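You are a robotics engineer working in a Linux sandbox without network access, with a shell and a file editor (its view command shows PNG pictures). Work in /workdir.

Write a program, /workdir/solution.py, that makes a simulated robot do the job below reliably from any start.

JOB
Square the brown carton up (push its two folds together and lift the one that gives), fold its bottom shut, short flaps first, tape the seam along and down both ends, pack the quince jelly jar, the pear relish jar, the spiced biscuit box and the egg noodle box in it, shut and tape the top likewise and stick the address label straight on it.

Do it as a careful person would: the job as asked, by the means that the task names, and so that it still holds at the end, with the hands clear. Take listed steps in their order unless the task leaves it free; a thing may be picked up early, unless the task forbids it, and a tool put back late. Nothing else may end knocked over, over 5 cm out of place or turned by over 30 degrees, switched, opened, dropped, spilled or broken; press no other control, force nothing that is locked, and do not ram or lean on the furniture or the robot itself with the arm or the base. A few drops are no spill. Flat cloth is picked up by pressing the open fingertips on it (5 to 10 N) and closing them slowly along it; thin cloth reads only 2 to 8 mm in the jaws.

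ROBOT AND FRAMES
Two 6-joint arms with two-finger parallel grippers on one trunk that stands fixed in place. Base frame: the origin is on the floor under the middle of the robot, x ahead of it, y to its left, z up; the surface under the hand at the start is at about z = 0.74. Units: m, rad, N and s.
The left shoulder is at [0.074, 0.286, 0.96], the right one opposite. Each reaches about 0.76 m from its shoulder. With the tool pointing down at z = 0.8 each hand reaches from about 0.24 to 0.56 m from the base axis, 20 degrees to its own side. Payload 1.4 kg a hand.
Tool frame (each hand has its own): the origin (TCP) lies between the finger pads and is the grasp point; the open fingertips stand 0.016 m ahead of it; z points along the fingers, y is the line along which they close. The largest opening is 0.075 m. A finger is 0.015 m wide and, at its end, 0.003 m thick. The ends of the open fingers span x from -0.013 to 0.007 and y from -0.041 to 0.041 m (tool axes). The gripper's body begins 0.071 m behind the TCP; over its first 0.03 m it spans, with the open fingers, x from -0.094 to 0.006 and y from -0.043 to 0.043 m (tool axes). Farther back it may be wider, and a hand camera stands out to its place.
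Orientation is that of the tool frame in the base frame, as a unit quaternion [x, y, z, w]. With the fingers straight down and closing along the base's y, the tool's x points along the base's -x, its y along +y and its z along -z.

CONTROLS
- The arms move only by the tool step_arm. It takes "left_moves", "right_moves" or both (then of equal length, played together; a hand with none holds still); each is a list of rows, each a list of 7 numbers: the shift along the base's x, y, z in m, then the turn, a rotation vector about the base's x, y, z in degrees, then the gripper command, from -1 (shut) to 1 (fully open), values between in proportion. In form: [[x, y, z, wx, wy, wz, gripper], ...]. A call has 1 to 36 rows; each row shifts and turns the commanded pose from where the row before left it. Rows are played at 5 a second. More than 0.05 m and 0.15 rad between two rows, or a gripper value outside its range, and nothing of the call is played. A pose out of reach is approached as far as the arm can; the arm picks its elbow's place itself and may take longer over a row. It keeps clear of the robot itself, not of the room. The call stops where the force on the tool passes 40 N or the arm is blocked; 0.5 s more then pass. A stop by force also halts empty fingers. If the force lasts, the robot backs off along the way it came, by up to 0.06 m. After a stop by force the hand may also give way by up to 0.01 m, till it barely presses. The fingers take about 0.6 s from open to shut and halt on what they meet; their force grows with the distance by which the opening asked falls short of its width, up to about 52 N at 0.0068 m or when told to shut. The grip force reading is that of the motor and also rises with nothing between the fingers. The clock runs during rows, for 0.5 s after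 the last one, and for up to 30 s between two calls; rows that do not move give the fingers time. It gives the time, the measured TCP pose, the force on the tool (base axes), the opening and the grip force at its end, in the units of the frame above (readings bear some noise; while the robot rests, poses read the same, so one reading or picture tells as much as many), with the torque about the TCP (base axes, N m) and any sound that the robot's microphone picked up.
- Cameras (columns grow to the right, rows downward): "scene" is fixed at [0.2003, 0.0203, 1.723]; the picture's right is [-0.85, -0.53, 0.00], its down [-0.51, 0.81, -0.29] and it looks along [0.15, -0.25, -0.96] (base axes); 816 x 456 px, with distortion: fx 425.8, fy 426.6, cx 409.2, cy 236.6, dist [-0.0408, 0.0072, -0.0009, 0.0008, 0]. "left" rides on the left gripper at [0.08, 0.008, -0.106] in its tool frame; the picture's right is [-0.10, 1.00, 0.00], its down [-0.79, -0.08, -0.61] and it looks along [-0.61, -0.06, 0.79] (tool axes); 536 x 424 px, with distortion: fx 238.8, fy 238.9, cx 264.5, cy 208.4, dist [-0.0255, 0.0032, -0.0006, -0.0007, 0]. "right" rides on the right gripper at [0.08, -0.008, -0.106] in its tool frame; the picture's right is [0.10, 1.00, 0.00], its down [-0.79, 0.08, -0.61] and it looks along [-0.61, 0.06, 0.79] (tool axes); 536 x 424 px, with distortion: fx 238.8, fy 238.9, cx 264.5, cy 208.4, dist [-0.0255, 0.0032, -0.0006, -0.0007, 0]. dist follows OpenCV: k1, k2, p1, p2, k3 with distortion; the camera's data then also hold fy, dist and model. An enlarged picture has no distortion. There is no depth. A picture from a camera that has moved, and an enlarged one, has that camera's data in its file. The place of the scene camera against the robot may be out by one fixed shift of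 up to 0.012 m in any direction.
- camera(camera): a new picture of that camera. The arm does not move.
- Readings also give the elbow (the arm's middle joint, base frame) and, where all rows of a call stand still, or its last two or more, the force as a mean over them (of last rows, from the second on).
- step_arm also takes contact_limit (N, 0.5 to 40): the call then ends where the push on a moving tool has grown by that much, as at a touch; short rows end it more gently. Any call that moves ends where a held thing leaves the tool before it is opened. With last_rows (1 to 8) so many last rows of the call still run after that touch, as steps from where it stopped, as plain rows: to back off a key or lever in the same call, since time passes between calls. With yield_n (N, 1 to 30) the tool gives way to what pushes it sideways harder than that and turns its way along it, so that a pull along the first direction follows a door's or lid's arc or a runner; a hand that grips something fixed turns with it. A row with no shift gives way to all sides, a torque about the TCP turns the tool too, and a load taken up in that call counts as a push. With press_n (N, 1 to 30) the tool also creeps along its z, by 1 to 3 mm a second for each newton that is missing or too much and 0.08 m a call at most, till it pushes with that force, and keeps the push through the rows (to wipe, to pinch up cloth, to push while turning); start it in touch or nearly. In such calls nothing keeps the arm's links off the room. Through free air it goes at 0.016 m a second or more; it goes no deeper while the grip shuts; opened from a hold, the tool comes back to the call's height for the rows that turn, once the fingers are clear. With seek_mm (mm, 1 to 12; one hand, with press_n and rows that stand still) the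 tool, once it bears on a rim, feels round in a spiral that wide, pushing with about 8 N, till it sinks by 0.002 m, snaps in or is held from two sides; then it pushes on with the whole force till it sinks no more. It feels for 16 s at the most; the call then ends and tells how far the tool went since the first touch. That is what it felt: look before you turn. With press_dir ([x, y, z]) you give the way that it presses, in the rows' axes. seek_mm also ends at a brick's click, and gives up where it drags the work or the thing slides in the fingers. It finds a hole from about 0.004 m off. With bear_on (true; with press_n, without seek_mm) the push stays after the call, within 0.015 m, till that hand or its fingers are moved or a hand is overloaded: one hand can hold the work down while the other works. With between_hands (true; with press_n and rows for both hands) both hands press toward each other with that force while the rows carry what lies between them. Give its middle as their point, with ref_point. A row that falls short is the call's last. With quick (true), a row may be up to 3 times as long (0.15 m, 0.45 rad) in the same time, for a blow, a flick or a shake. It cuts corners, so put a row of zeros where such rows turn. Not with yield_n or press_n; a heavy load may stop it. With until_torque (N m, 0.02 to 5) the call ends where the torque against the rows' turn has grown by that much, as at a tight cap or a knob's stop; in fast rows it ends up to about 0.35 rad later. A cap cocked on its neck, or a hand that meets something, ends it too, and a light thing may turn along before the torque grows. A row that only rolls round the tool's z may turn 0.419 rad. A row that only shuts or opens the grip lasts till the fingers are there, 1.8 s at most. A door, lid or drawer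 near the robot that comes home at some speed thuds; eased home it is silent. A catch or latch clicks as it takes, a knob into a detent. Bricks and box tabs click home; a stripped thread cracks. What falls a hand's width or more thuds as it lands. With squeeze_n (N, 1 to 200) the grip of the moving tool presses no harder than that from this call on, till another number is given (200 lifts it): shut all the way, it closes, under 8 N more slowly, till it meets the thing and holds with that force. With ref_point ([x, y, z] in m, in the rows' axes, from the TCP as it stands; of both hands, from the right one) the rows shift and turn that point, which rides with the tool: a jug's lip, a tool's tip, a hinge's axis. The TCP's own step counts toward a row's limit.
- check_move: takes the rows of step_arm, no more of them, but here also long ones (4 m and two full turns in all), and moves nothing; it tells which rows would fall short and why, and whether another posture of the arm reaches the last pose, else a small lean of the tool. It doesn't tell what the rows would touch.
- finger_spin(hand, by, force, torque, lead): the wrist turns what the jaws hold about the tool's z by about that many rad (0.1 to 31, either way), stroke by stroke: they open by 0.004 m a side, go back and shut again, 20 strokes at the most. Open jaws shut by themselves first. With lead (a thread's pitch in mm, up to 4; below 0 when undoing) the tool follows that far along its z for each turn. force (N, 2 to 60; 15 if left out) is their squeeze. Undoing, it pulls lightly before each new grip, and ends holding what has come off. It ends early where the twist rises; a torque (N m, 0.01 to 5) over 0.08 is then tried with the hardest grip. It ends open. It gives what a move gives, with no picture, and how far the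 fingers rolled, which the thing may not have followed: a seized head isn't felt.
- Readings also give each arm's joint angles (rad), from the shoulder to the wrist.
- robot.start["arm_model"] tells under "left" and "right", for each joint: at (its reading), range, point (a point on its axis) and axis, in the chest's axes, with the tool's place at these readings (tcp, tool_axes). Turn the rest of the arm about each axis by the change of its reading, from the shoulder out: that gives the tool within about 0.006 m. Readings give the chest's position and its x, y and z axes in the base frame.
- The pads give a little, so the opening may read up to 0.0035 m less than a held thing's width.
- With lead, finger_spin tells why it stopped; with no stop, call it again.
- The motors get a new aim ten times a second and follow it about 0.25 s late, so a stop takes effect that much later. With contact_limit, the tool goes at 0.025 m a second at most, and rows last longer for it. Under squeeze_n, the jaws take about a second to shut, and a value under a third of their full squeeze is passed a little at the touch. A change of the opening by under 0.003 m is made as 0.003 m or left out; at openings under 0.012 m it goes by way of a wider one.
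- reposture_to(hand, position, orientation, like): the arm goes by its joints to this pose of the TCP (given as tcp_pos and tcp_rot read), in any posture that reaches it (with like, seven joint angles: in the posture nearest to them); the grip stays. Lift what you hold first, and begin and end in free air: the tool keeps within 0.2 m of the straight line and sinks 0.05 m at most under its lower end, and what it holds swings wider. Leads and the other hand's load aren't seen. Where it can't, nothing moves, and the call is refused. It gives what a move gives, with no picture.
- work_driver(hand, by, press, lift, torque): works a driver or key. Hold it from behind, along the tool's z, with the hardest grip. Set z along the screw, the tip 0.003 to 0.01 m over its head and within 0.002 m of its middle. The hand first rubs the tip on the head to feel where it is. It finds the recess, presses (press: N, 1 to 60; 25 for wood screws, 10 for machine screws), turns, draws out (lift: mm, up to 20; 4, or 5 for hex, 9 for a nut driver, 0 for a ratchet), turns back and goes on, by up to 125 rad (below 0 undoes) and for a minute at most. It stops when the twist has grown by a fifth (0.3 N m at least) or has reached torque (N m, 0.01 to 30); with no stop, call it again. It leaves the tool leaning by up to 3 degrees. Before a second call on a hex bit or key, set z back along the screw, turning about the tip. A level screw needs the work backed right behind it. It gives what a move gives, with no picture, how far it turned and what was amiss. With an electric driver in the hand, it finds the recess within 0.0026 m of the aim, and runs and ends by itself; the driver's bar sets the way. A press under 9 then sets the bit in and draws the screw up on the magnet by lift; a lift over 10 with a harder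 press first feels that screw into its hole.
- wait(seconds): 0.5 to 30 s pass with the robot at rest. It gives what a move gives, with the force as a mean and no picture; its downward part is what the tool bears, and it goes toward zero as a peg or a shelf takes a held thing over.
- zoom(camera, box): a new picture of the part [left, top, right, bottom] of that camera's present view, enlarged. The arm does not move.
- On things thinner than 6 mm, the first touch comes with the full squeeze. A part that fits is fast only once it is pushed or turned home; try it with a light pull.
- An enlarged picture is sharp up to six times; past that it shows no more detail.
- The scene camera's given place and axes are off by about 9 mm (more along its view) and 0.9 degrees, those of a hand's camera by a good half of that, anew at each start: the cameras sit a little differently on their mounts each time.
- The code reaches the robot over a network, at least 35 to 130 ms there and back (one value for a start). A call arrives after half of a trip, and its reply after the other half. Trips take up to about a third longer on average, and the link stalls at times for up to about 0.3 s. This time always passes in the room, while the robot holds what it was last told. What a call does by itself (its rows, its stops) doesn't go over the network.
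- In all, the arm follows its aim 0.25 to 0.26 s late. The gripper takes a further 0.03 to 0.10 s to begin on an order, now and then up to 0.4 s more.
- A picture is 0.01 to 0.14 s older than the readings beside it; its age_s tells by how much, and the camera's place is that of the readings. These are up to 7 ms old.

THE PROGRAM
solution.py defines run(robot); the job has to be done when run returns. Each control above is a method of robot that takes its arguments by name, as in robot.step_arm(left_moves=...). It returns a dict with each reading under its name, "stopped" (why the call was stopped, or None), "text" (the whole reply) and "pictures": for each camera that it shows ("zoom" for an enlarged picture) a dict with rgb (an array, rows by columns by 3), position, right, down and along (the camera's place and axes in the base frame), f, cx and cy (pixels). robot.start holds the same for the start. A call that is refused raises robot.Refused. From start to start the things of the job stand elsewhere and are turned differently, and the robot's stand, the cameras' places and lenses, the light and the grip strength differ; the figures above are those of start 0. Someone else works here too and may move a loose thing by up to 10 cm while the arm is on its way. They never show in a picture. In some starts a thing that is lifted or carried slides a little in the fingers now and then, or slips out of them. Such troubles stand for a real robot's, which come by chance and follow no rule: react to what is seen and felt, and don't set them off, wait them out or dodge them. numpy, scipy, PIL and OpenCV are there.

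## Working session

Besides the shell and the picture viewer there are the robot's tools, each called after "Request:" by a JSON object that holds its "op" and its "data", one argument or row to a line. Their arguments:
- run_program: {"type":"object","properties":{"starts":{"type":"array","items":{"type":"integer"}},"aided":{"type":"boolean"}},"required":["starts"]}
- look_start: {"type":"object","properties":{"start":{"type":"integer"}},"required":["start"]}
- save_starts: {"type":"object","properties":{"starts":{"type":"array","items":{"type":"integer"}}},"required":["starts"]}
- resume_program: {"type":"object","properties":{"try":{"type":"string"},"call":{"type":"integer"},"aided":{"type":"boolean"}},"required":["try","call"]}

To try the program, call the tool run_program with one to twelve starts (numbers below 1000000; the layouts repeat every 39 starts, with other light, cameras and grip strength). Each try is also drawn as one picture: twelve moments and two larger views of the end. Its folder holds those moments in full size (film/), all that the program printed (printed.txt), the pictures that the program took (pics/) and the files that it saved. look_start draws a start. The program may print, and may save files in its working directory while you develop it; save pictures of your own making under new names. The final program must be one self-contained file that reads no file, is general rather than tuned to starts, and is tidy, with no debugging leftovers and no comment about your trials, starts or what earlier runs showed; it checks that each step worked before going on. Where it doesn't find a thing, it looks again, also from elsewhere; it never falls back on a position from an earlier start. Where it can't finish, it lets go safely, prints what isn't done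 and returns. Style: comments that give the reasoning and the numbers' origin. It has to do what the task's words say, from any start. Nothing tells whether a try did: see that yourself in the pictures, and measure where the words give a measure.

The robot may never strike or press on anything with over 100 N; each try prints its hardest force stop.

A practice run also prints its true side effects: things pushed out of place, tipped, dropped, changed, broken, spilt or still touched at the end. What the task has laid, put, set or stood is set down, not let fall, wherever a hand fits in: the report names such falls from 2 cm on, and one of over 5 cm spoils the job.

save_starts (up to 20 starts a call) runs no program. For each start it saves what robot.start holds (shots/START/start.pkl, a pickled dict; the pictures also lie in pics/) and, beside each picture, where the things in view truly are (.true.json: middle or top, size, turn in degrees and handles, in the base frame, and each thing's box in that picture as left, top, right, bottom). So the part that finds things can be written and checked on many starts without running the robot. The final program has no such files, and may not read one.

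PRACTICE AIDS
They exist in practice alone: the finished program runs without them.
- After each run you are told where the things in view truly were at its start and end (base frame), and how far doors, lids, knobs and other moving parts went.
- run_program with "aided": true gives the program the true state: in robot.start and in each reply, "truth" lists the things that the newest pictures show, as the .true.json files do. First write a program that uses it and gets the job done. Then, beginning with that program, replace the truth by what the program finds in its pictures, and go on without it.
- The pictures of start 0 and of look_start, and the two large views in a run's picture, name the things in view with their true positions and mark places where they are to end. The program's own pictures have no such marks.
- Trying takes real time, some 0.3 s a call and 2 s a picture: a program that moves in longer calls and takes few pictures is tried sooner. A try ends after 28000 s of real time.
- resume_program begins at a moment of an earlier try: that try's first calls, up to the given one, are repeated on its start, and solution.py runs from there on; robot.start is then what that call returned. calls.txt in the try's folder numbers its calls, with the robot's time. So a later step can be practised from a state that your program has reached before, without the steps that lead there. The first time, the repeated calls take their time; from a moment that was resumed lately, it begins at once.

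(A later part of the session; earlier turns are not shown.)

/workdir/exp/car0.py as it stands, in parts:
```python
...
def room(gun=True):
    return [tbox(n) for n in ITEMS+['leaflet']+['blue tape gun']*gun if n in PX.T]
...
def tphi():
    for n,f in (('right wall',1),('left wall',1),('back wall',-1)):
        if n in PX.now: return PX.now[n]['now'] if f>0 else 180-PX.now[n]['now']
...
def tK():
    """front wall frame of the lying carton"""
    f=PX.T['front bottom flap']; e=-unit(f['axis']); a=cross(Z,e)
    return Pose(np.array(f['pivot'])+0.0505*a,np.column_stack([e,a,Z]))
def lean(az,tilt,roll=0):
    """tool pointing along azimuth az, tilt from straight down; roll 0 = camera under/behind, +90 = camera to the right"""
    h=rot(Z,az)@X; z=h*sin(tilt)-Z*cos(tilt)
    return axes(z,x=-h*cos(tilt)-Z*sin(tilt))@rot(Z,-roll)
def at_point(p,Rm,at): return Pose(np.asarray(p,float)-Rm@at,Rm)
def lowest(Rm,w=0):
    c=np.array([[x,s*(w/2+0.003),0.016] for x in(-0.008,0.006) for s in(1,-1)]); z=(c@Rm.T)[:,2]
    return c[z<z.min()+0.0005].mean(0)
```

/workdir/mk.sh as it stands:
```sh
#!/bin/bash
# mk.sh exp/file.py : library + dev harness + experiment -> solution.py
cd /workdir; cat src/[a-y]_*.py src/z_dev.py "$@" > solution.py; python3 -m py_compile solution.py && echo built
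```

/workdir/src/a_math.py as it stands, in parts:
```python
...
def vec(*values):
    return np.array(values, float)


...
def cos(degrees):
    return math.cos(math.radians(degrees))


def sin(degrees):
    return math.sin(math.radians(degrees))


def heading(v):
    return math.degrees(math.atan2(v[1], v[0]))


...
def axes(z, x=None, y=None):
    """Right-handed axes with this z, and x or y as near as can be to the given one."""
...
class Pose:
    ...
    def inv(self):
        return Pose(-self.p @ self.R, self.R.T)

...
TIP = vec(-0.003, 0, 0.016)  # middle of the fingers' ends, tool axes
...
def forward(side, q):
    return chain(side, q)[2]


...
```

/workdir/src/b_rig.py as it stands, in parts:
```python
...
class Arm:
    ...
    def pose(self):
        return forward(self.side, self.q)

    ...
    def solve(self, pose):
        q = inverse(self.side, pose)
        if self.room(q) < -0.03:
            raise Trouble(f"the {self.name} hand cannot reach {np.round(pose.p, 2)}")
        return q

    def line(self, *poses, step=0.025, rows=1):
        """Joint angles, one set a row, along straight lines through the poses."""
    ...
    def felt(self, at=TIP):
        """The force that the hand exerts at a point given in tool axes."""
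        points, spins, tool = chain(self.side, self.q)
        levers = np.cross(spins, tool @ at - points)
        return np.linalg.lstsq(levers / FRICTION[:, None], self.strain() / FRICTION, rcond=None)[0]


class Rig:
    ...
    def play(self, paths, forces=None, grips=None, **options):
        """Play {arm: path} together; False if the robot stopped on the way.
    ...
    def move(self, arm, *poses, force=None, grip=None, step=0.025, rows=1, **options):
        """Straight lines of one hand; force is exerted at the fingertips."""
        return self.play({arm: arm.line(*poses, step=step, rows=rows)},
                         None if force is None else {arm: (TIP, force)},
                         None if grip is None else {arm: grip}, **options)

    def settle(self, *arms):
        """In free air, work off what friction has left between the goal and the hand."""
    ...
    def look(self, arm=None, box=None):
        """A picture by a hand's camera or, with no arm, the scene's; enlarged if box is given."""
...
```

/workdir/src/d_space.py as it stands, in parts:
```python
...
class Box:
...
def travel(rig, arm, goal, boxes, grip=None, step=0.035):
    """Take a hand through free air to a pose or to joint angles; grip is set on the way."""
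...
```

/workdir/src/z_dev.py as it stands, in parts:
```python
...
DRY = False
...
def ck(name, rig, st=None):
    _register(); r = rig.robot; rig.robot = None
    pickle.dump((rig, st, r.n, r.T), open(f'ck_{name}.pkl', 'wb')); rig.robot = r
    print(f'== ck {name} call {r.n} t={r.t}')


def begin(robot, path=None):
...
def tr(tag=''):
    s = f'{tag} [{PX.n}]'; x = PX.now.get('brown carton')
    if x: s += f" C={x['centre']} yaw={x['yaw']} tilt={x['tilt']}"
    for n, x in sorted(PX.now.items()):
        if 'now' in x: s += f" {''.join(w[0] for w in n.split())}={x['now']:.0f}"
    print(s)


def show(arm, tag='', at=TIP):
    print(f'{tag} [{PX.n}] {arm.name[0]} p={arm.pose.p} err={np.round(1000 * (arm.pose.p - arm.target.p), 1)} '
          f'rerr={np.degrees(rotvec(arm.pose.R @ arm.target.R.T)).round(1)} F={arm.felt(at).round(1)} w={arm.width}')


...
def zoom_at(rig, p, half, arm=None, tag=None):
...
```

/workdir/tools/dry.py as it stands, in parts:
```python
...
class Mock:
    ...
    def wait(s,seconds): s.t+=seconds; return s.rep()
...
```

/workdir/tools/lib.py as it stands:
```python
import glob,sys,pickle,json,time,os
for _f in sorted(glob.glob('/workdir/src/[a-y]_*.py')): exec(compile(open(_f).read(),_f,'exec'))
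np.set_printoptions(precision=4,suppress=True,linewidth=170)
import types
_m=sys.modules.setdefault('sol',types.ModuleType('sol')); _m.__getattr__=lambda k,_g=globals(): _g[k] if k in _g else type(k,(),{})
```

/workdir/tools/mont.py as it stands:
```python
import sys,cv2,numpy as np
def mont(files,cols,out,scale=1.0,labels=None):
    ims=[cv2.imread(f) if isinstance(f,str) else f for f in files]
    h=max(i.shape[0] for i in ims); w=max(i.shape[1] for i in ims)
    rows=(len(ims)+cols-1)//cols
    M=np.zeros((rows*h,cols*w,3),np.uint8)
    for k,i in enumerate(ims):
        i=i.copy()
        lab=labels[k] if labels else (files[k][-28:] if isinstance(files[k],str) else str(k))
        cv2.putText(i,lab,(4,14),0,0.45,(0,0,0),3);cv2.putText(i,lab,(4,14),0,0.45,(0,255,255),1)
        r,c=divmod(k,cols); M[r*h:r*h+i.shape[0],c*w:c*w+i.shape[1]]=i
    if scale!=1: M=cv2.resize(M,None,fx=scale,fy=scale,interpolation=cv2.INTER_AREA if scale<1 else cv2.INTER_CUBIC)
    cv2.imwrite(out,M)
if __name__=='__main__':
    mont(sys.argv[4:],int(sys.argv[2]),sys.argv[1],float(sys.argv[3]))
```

Request:
{"op": "resume_program", "data": {
  "try": "runs/021_start28",
  "call": 47,
  "aided": true
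}}

```text
start 28: the program ran to its end; ended at 171 s after 78 calls; force stops 0; side effects: none; picture: runs/023_start28/film.png
truly, at the start (base frame, m): quince jelly jar middle [0.365, 0.137, 0.782], turned -95.0 degrees; brown carton inside top [0.434, -0.153, 0.811], turned -115.0 degrees; pear relish jar middle [0.358, 0.042, 0.782], turned -95.0 degrees; spiced biscuit box middle [0.45, 0.135, 0.776], turned -95.0 degrees; egg noodle box middle [0.442, 0.025, 0.781], turned -95.0 degrees; address label middle [0.566, 0.073, 0.823], turned -95.0 degrees; brown carton back bottom flap middle [0.342, -0.259, 0.75], turned to 0.0 degrees (shut 90.0, open 0.0); brown carton back wall middle [0.419, -0.294, 0.75], turned to 178.0 degrees (shut 90.0, open 0.0); brown carton front bottom flap middle [0.398, -0.136, 0.742], turned to 0.0 degrees (shut 90.0, open 0.0); brown carton left bottom flap middle [0.413, -0.113, 0.748], turned to 0.0 degrees (shut 90.0, open 0.0); brown carton left wall middle [0.486, -0.146, 0.748], turned to 2.0 degrees (shut 90.0, open 0.0); brown carton back top flap middle [0.496, -0.33, 0.75], turned to 0.0 degrees (shut 90.0, open 0.0); brown carton front top flap middle [0.552, -0.207, 0.742], turned to 0.0 degrees (shut 90.0, open 0.0); brown carton left top flap middle [0.56, -0.18, 0.748], turned to 0.0 degrees (shut 90.0, open 0.0); blue tape gun middle [0.475, -0.551, 0.777], turned -11.0 degrees; parts board middle [0.491, 0.079, 0.744], turned -95.0 degrees
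truly, at the end (base frame, m): brown carton middle [0.508, -0.124, 0.742], turned -97.0 degrees; quince jelly jar middle [0.366, 0.14, 0.782], turned -95.0 degrees; brown carton inside top [0.464, -0.118, 0.811], turned -97.0 degrees; pear relish jar middle [0.358, 0.044, 0.782], turned -95.0 degrees; spiced biscuit box middle [0.451, 0.137, 0.776], turned -95.0 degrees; egg noodle box middle [0.442, 0.027, 0.781], turned -95.0 degrees; address label middle [0.566, 0.075, 0.823], turned -95.0 degrees; brown carton left bottom flap middle [0.432, -0.084, 0.762], turned to -0.3 degrees (shut 90.0, open 0.0); brown carton front bottom flap middle [0.424, -0.113, 0.742], turned to -0.3 degrees (shut 90.0, open 0.0); brown carton back bottom flap middle [0.408, -0.243, 0.778], turned to -0.0 degrees (shut 90.0, open 0.0); brown carton left wall middle [0.512, -0.094, 0.762], turned to 13.7 degrees (shut 90.0, open 0.0); brown carton right bottom flap middle [0.408, -0.273, 0.758], turned to 0.0 degrees (shut 90.0, open 0.0); brown carton back wall middle [0.492, -0.254, 0.778], turned to 166.3 degrees (shut 90.0, open 0.0); brown carton back top flap middle [0.576, -0.264, 0.778], turned to 0.0 degrees (shut 90.0, open 0.0); parts board middle [0.491, 0.081, 0.744], turned -95.0 degrees; brown carton left top flap middle [0.593, -0.104, 0.761], turned to 0.0 degrees (shut 90.0, open 0.0)
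truly, parts that move: brown carton back bottom flap turns from 90 (shut) to 0 (open) degrees: 0 at the start, 0 to 0 on the way, -0 at the end; brown carton back wall turns from 90 (shut) to 0 (open) degrees: 178 at the start, 135.5 to 178 on the way, 166.3 at the end; brown carton front bottom flap turns from 90 (shut) to 0 (open) degrees: 0 at the start, -2.8 to 0 on the way, -0.3 at the end; brown carton left bottom flap turns from 90 (shut) to 0 (open) degrees: 0 at the start, -0.3 to 0 on the way, -0.3 at the end; brown carton left wall turns from 90 (shut) to 0 (open) degrees: 2 at the start, 2 to 44.5 on the way, 13.7 at the end; brown carton back top flap turns from 90 (shut) to 0 (open) degrees: 0 at the start, 0 to 0 on the way, 0 at the end; brown carton front top flap turns from 90 (shut) to 0 (open) degrees: 0 at the start, 0 to 0.6 on the way, 0.6 at the end; brown carton left top flap turns from 90 (shut) to 0 (open) degrees: 0 at the start, 0 to 0 on the way, 0 at the end
[ 0.4917 -0.1286  0.745 ] -99.8411317596344
tip [ 0.2448 -0.0033 -0.0017]
 [55] l p=[ 0.3515 -0.1175  0.7559] err=[-0.2 -0.7 -0. ] rerr=[-0.2 -0.1  0. ] F=[ 0.1  0.1 -0.2] w=0.0
[ 0.0168 -0.1303 -0.0044]
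[ 0.0164 -0.1299 -0.0046] [ 6.7 -1.5 -5.1]
== ck clamp call 57 t=96.7
phi 2 [59] tip=[ 0.2356  0.0097 -0.001 ] F=[-0.6  6.4  2. ] phi=2.0 tilt=2
phi 8 [61] tip=[0.2353 0.0104 0.0094] F=[-1.2  6.3  3.2] phi=2.0 tilt=2
phi 15 [63] tip=[0.2354 0.0121 0.0255] F=[-0.7  7.   1.6] phi=8.2 tilt=2
phi 22 [65] tip=[0.2309 0.012  0.0416] F=[-0.5  7.3  1.3] phi=15.3 tilt=2
phi 30 [67] tip=[0.2231 0.0141 0.0603] F=[-1.2  6.5  1.7] phi=23.5 tilt=2
phi 38 [69] tip=[0.2168 0.0149 0.073 ] F=[-1.   5.5  1. ] phi=29.6 tilt=2
phi 45 [71] tip=[0.2104 0.0138 0.0815] F=[-1.2  4.3  1. ] phi=34.5 tilt=2
== ck half call 72 t=107.3
top 60 [75] tip=[0.1945 0.0147 0.0991] F=[-0.9  4.8  0. ] phi=44.5 tilt=2
  rest [78] tip=[ 0.2329 -0.0006  0.071 ] F=[-0.6  0.2  2.1] phi=13.7 tilt=0
top 75 [82] tip=[0.1349 0.0007 0.1107] F=[-0.5 -0.1  1.7] phi=13.7 tilt=0
  rest [86] tip=[0.2318 0.0005 0.0713] F=[-0.8  0.   2. ] phi=13.7 tilt=0
top 90 [91] tip=[0.0992 0.0005 0.1177] F=[-0.6 -0.2  1.4] phi=13.7 tilt=0
  rest [96] tip=[0.2318 0.0008 0.0704] F=[-0.9 -0.   2.5] phi=13.7 tilt=0
top 108 [103] tip=[0.0561 0.0034 0.1125] F=[-0.5 -0.1  0.8] phi=13.7 tilt=0
  rest [109] tip=[0.2319 0.0019 0.0714] F=[-0.8  0.1  2. ] phi=13.7 tilt=0
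top 108 [116] tip=[0.0557 0.0034 0.1126] F=[-0.5 -0.2  0.8] phi=13.7 tilt=0
  rest [123] tip=[0.2323 0.0022 0.0719] F=[-0.7  0.2  1.6] phi=13.7 tilt=0
 [125] C=[0.508, -0.124, 0.742] yaw=-97.0 tilt=0 bbf=-0 btf=0 bw=166 fbf=-0 lbf=-0 ltf=0 lw=14 rbf=0
== ck open call 125 t=170.8
```

```bash
cd /workdir; cat > exp/e13.py <<'EOF'
def run(robot):
    rig,(K,T0)=begin(robot,'023_start28/ck_half.pkl'); L,R=rig.arms
    e,a=K.R[:,0],K.R[:,1]; at=vec(0.006,0,0.012)
    rig.move(L,L.target-0.04*a+0.03*Z); rig.move(L,L.target+0.1*Z)
    rig.look(); K=K if DRY else tK(); K.p[2]=0.742; e,a=K.R[:,0],K.R[:,1]; print(K.p,heading(e))
    Rm=axes(-Z,x=-e)
    def rep(tag):
        p=K.inv()@(R.pose@vec(0.006,0,0.016)); rig.look(); print(tag,f'[{PX.n}] tip={p} F={R.felt(at).round(1)} phi={tphi()} tilt={PX.now.get("brown carton",{}).get("tilt")}'); return p
    def P(phi,back=0): return at_point(K@vec(0.095+0.135*cos(phi)+0.0035*sin(phi)+back,0,0.0015+0.135*sin(phi)-0.008),Rm,vec(0.006,0,0.016))
    def arc(p0,p1,F):
        rig.play({R:R.line(*[P(p) for p in np.linspace(p0,p1,2+abs(p1-p0)//8)[1:]],step=0.015)+[R.solve(P(p1))]*2},{R:(at,-F*e)})
    now=40
    for top,hold in ((60,0),(90,0),(90,20),(108,0)):
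        arc(now,top,1.5); rep(f'top {top}')
        if hold: rig.robot.wait(seconds=hold); rep('held')
        arc(top,12,0); rep('  rest'); now=12
    arc(12,91,1.5); rep('square'); ck('square',rig,K)
    # back bottom flap by the left hand
    Rl=lean(heading(a)-8,68,-90)
    def F(psi,r=0.05,off=0): return at_point(K@vec(-0.03,-0.0505-r*cos(psi)-(0.006+off)*sin(psi),0.1385-r*sin(psi)+(0.006+off)*cos(psi)),Rl,TIP)
    travel(rig,L,F(0,off=0.03),room()+[Box(K+0.068*Z,(0.2,0.24,0.14))]); rig.settle(L)
    for top in (45,90,130):
        rig.move(L,*[F(p) for p in range(0,top+1,15 if top<100 else 13)],step=0.012); rig.look(); tr(f'flap {top}'); print(L.felt().round(1))
        if top==130: zoom_at(rig,K@vec(0,-0.05,0.1),0.17,tag='f')
        rig.move(L,*[F(p) for p in range(top,-1,-15)],F(0,off=0.02),step=0.015); rig.look(); tr('  rest')
    ck('flap',rig,K)
EOF
./mk.sh exp/car0.py exp/e13.py && python3 tools/dry.py | tail -5
```

```text
built
dry run ok, robot time 88
```

Request:
{"op": "resume_program", "data": {
  "try": "runs/023_start28",
  "call": 72,
  "aided": true
}}

```text
start 28: the program ran to its end; ended at 200 s after 40 calls; force stops 0; side effects: parcel right is still touched; parcel back is still touched; picture: runs/024_start28/film.png
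truly, at the start (base frame, m): quince jelly jar middle [0.365, 0.137, 0.782], turned -95.0 degrees; brown carton inside top [0.434, -0.153, 0.811], turned -115.0 degrees; pear relish jar middle [0.358, 0.042, 0.782], turned -95.0 degrees; spiced biscuit box middle [0.45, 0.135, 0.776], turned -95.0 degrees; egg noodle box middle [0.442, 0.025, 0.781], turned -95.0 degrees; address label middle [0.566, 0.073, 0.823], turned -95.0 degrees; brown carton back bottom flap middle [0.342, -0.259, 0.75], turned to 0.0 degrees (shut 90.0, open 0.0); brown carton back wall middle [0.419, -0.294, 0.75], turned to 178.0 degrees (shut 90.0, open 0.0); brown carton front bottom flap middle [0.398, -0.136, 0.742], turned to 0.0 degrees (shut 90.0, open 0.0); brown carton left bottom flap middle [0.413, -0.113, 0.748], turned to 0.0 degrees (shut 90.0, open 0.0); brown carton left wall middle [0.486, -0.146, 0.748], turned to 2.0 degrees (shut 90.0, open 0.0); brown carton back top flap middle [0.496, -0.33, 0.75], turned to 0.0 degrees (shut 90.0, open 0.0); brown carton front top flap middle [0.552, -0.207, 0.742], turned to 0.0 degrees (shut 90.0, open 0.0); brown carton left top flap middle [0.56, -0.18, 0.748], turned to 0.0 degrees (shut 90.0, open 0.0); blue tape gun middle [0.475, -0.551, 0.777], turned -11.0 degrees; parts board middle [0.491, 0.079, 0.744], turned -95.0 degrees
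truly, at the end (base frame, m): quince jelly jar middle [0.366, 0.141, 0.782], turned -95.0 degrees; pear relish jar middle [0.358, 0.045, 0.782], turned -95.0 degrees; spiced biscuit box middle [0.451, 0.138, 0.776], turned -95.0 degrees; egg noodle box middle [0.442, 0.028, 0.781], turned -95.0 degrees; address label middle [0.566, 0.076, 0.823], turned -95.0 degrees; brown carton back bottom flap middle [0.457, -0.094, 0.881], turned to 0.7 degrees (shut 90.0, open 0.0); brown carton right wall middle [0.53, -0.21, 0.812], turned to 99.5 degrees (shut 90.0, open 0.0); brown carton right bottom flap middle [0.449, -0.201, 0.812], turned to 0.0 degrees (shut 90.0, open 0.0); brown carton back wall middle [0.542, -0.104, 0.882], turned to 80.5 degrees (shut 90.0, open 0.0); brown carton right top flap middle [0.611, -0.219, 0.812], turned to 0.1 degrees (shut 90.0, open 0.0); brown carton left bottom flap middle [0.471, -0.01, 0.815], turned to 1.4 degrees (shut 90.0, open 0.0); brown carton back top flap middle [0.626, -0.113, 0.882], turned to 0.0 degrees (shut 90.0, open 0.0); brown carton front bottom flap middle [0.455, -0.115, 0.745], turned to 1.2 degrees (shut 90.0, open 0.0); brown carton left wall middle [0.551, -0.018, 0.815], turned to 99.5 degrees (shut 90.0, open 0.0); brown carton left top flap middle [0.632, -0.027, 0.815], turned to 0.0 degrees (shut 90.0, open 0.0); parts board middle [0.491, 0.082, 0.744], turned -95.0 degrees
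truly, parts that move: brown carton back bottom flap turns from 90 (shut) to 0 (open) degrees: 0 at the start, 0 to 5.8 on the way, 0.7 at the end; brown carton back wall turns from 90 (shut) to 0 (open) degrees: 178 at the start, 64.5 to 178 on the way, 80.5 at the end; brown carton front bottom flap turns from 90 (shut) to 0 (open) degrees: 0 at the start, -2.8 to 1.7 on the way, 1.2 at the end; brown carton left bottom flap turns from 90 (shut) to 0 (open) degrees: 0 at the start, 0 to 1.4 on the way, 1.4 at the end; brown carton left wall turns from 90 (shut) to 0 (open) degrees: 2 at the start, 2 to 115.5 on the way, 99.5 at the end; brown carton back top flap turns from 90 (shut) to 0 (open) degrees: 0 at the start, 0 to 0 on the way, 0 at the end; brown carton front top flap turns from 90 (shut) to 0 (open) degrees: 0 at the start, 0 to 0.2 on the way, 0.2 at the end; brown carton left top flap turns from 90 (shut) to 0 (open) degrees: 0 at the start, 0 to 0 on the way, 0 at the end
[ 0.4961 -0.1226  0.742 ] -97.48088617952368
top 60 [77] tip=[0.1857 0.0106 0.1142] F=[ 0.1  4.9 -2. ] phi=57.3 tilt=1
  rest [79] tip=[0.2411 0.0101 0.0206] F=[-0.9  2.1  1.5] phi=9.2 tilt=1
top 90 [81] tip=[0.0984 0.0079 0.1335] F=[-0.4  1.8 -0.6] phi=96.1 tilt=1
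  rest [83] tip=[0.2406 0.0088 0.0195] F=[-0.7  2.   1.3] phi=9.9 tilt=1
top 90 [85] tip=[0.0981 0.0074 0.1334] F=[-0.3  1.7 -0.7] phi=96.1 tilt=1
held [87] tip=[0.0981 0.0074 0.1334] F=[-0.3  1.7 -0.7] phi=96.8 tilt=1
  rest [89] tip=[0.2402 0.0086 0.0196] F=[-0.7  1.9  1.2] phi=9.9 tilt=1
top 108 [91] tip=[0.0539 0.0058 0.1233] F=[-0.7  0.9  0.6] phi=115.5 tilt=2
  rest [93] tip=[0.24   0.0084 0.0193] F=[-1.   1.8  1.7] phi=9.8 tilt=1
square [95] tip=[0.092  0.0064 0.1327] F=[-0.7  0.8 -0. ] phi=98.8 tilt=1
== ck square call 95 t=175.3
flap 45 [101] C=[0.5, -0.12, 0.744] yaw=-95.0 tilt=1 bbf=6 btf=0 bw=81 fbf=-0 lbf=0 lw=99 rbf=0 rtf=0 rw=99
[ 3.4 -1.4 -3.7]
  rest [103] C=[0.5, -0.12, 0.744] yaw=-95.0 tilt=1 bbf=2 btf=0 bw=81 fbf=0 lbf=0 lw=99 rbf=0 rtf=0 rw=99
flap 90 [105] C=[0.51, -0.121, 0.744] yaw=-96.0 tilt=1 bbf=3 btf=0 bw=81 fbf=0 lbf=0 lw=99 rbf=0 rtf=0 rw=99
[ 5.7 -2.  -6.4]
  rest [107] C=[0.506, -0.12, 0.745] yaw=-95.0 tilt=2 bbf=2 btf=0 bw=80 fbf=2 lbf=0 lw=100 rbf=0 rtf=0 rw=100
flap 130 [109] C=[0.555, -0.125, 0.744] yaw=-94.0 tilt=1 bbf=5 btf=0 bw=80 fbf=1 lbf=0 lw=100 rbf=0 rtf=0 rw=100
[ 4.1 -0.9 -5. ]
  rest [112] bbf=1 btf=0 bw=80 fbf=1 lbf=1 ltf=0 lw=100 rbf=0 rtf=0 rw=100
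== ck flap call 112 t=199.6
```

```bash
cd /workdir; ls runs/024_start28/film; python3 tools/mont.py view/a.jpg 2 0.8 runs/024_start28/k*.jpg runs/024_start28/film/0[89]*.png runs/024_start28/film/10*.png
```

```text
00_78s.png
01_93s.png
02_110s.png
03_112s.png
04_121s.png
05_132s.png
06_158s.png
07_170s.png
08_185s.png
09_187s.png
10_197s.png
11_200s.png
```

View /workdir/view/a.jpg

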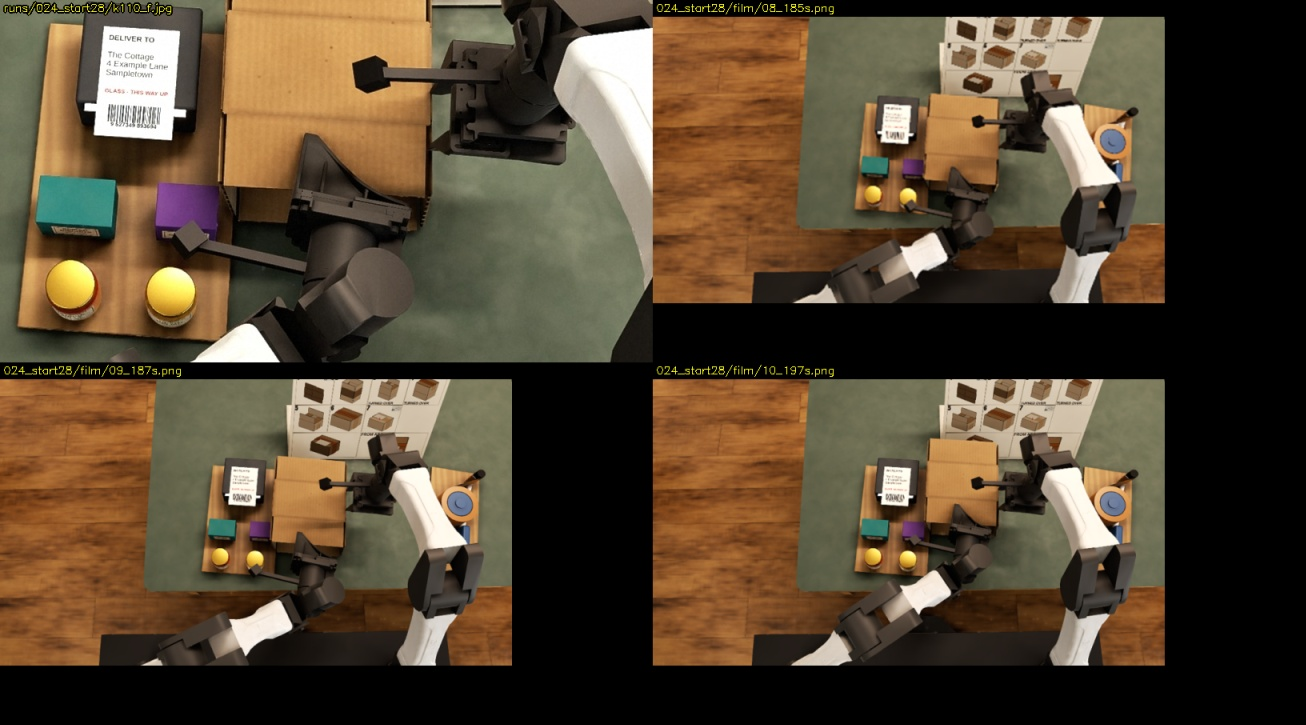

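```bash
cd /workdir
cat > exp/e14.py <<'EOF'
def run(robot):
    rig,K=begin(robot,'024_start28/ck_square.pkl'); L,R=rig.arms
    rig.look(); K=K if DRY else tK(); K.p[2]=0.742; e,a=K.R[:,0],K.R[:,1]; print(K.p,heading(e))
    at=vec(0.006,0,0.012)
    for i in range(2):
        d=0.135*cos(90 if DRY else tphi()); rig.play({R:R.line(R.target-d*e,rows=4)},{R:(at,-1.5*e)}); rig.look(); print(tphi(),R.felt(at).round(1),K.inv()@(R.pose@vec(0.006,0,0.016)))
    Rl=lean(-60,48,90); low=lowest(Rl); T=at_point(K@vec(-0.045,-0.01,0.141),Rl,low)
    car=Box(K+0.068*Z,(0.2,0.24,0.14))
    travel(rig,L,T+0.03*Z,room()+[car]); rig.settle(L); rig.move(L,T,step=0.01); rig.play({L:[L.goal]*3},{L:(low,-6*Z-1.2*e)})
    rig.move(R,R.target+0.03*e,step=0.01); rig.move(R,R.target+0.05*Z); rig.look(); tr('held'); print(L.felt(low).round(1))
    ck('held',rig,K)
    K=K if DRY else tK(); K.p[2]=0.742; e,a=K.R[:,0],K.R[:,1]
    Rr=lean(heading(a)+52,66,90); c=vec(0.006,0,0.016)
    def n(psi): return -e*cos(psi)+a*sin(psi)
    def F(psi,off=0,r=0.055): return at_point(K@vec(0.095,-0.0465,0.06)+r*(-a*cos(psi)-e*sin(psi))-(0.0035+off)*n(psi),Rr,c)
    travel(rig,R,F(0,0.025),room()+[car],grip=0); rig.settle(R); show(R)
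    def fold(p0,p1,f):
        ps=np.linspace(p0,p1,2+abs(p1-p0)//8); ps=np.r_[ps,p1,p1]
        rig.play({R:[R.solve(F(p)) for p in ps]},{R:[(c,f*n(p)) for p in ps]})
    rig.move(R,F(0),step=0.01)
    for top in (45,90,115):
        fold(0,top,2); rig.look(); tr(f'flap {top}'); print(R.felt(c).round(1),L.felt(low).round(1))
        if top==115: zoom_at(rig,K@vec(0,-0.05,0.1),0.17,tag='f'); ck('in',rig,K)
        fold(top,0,0); rig.look(); tr('  rest')
    fold(0,115,2); rig.move(L,L.target+0.04*Z,step=0.01); rig.look(); tr('L off'); fold(115,0,0); rig.look(); tr('R off'); rig.robot.wait(seconds=10);  rig.look(); tr('later')
    ck('flap',rig,K)
EOF
./mk.sh exp/car0.py exp/e14.py && python3 tools/dry.py | tail -5
```

```text
built
          ~~~~~~~~~^^^^^^
  File "/workdir/solution.py", line 237, in solve
    raise Trouble(f"the {self.name} hand cannot reach {np.round(pose.p, 2)}")
sol.Trouble: the right hand cannot reach [ 0.36 -0.24  0.81]
```

```bash
cd /workdir && ls && wc -l src/*.py exp/*.py && cat mk.sh
```

```text
__pycache__
exp
mk.sh
pics
runs
shots
solution.py
src
start0
tools
view
  169 src/a_math.py
  233 src/b_rig.py
  190 src/c_calib.py
  117 src/d_space.py
  164 src/dev0.py
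   58 src/dev1.py
  109 src/z_dev.py
   24 exp/car0.py
   37 exp/e1.py
   21 exp/e10.py
   34 exp/e11.py
   34 exp/e12.py
   26 exp/e13.py
   26 exp/e14.py
   35 exp/e2.py
   21 exp/e3.py
   29 exp/e4.py
   24 exp/e5.py
   29 exp/e6.py
   26 exp/e7.py
   31 exp/e8.py
    8 exp/e9.py
   10 exp/gun0.py
 1455 total
#!/bin/bash
# mk.sh exp/file.py : library + dev harness + experiment -> solution.py
cd /workdir; cat src/[a-y]_*.py src/z_dev.py "$@" > solution.py; python3 -m py_compile solution.py && echo built
```

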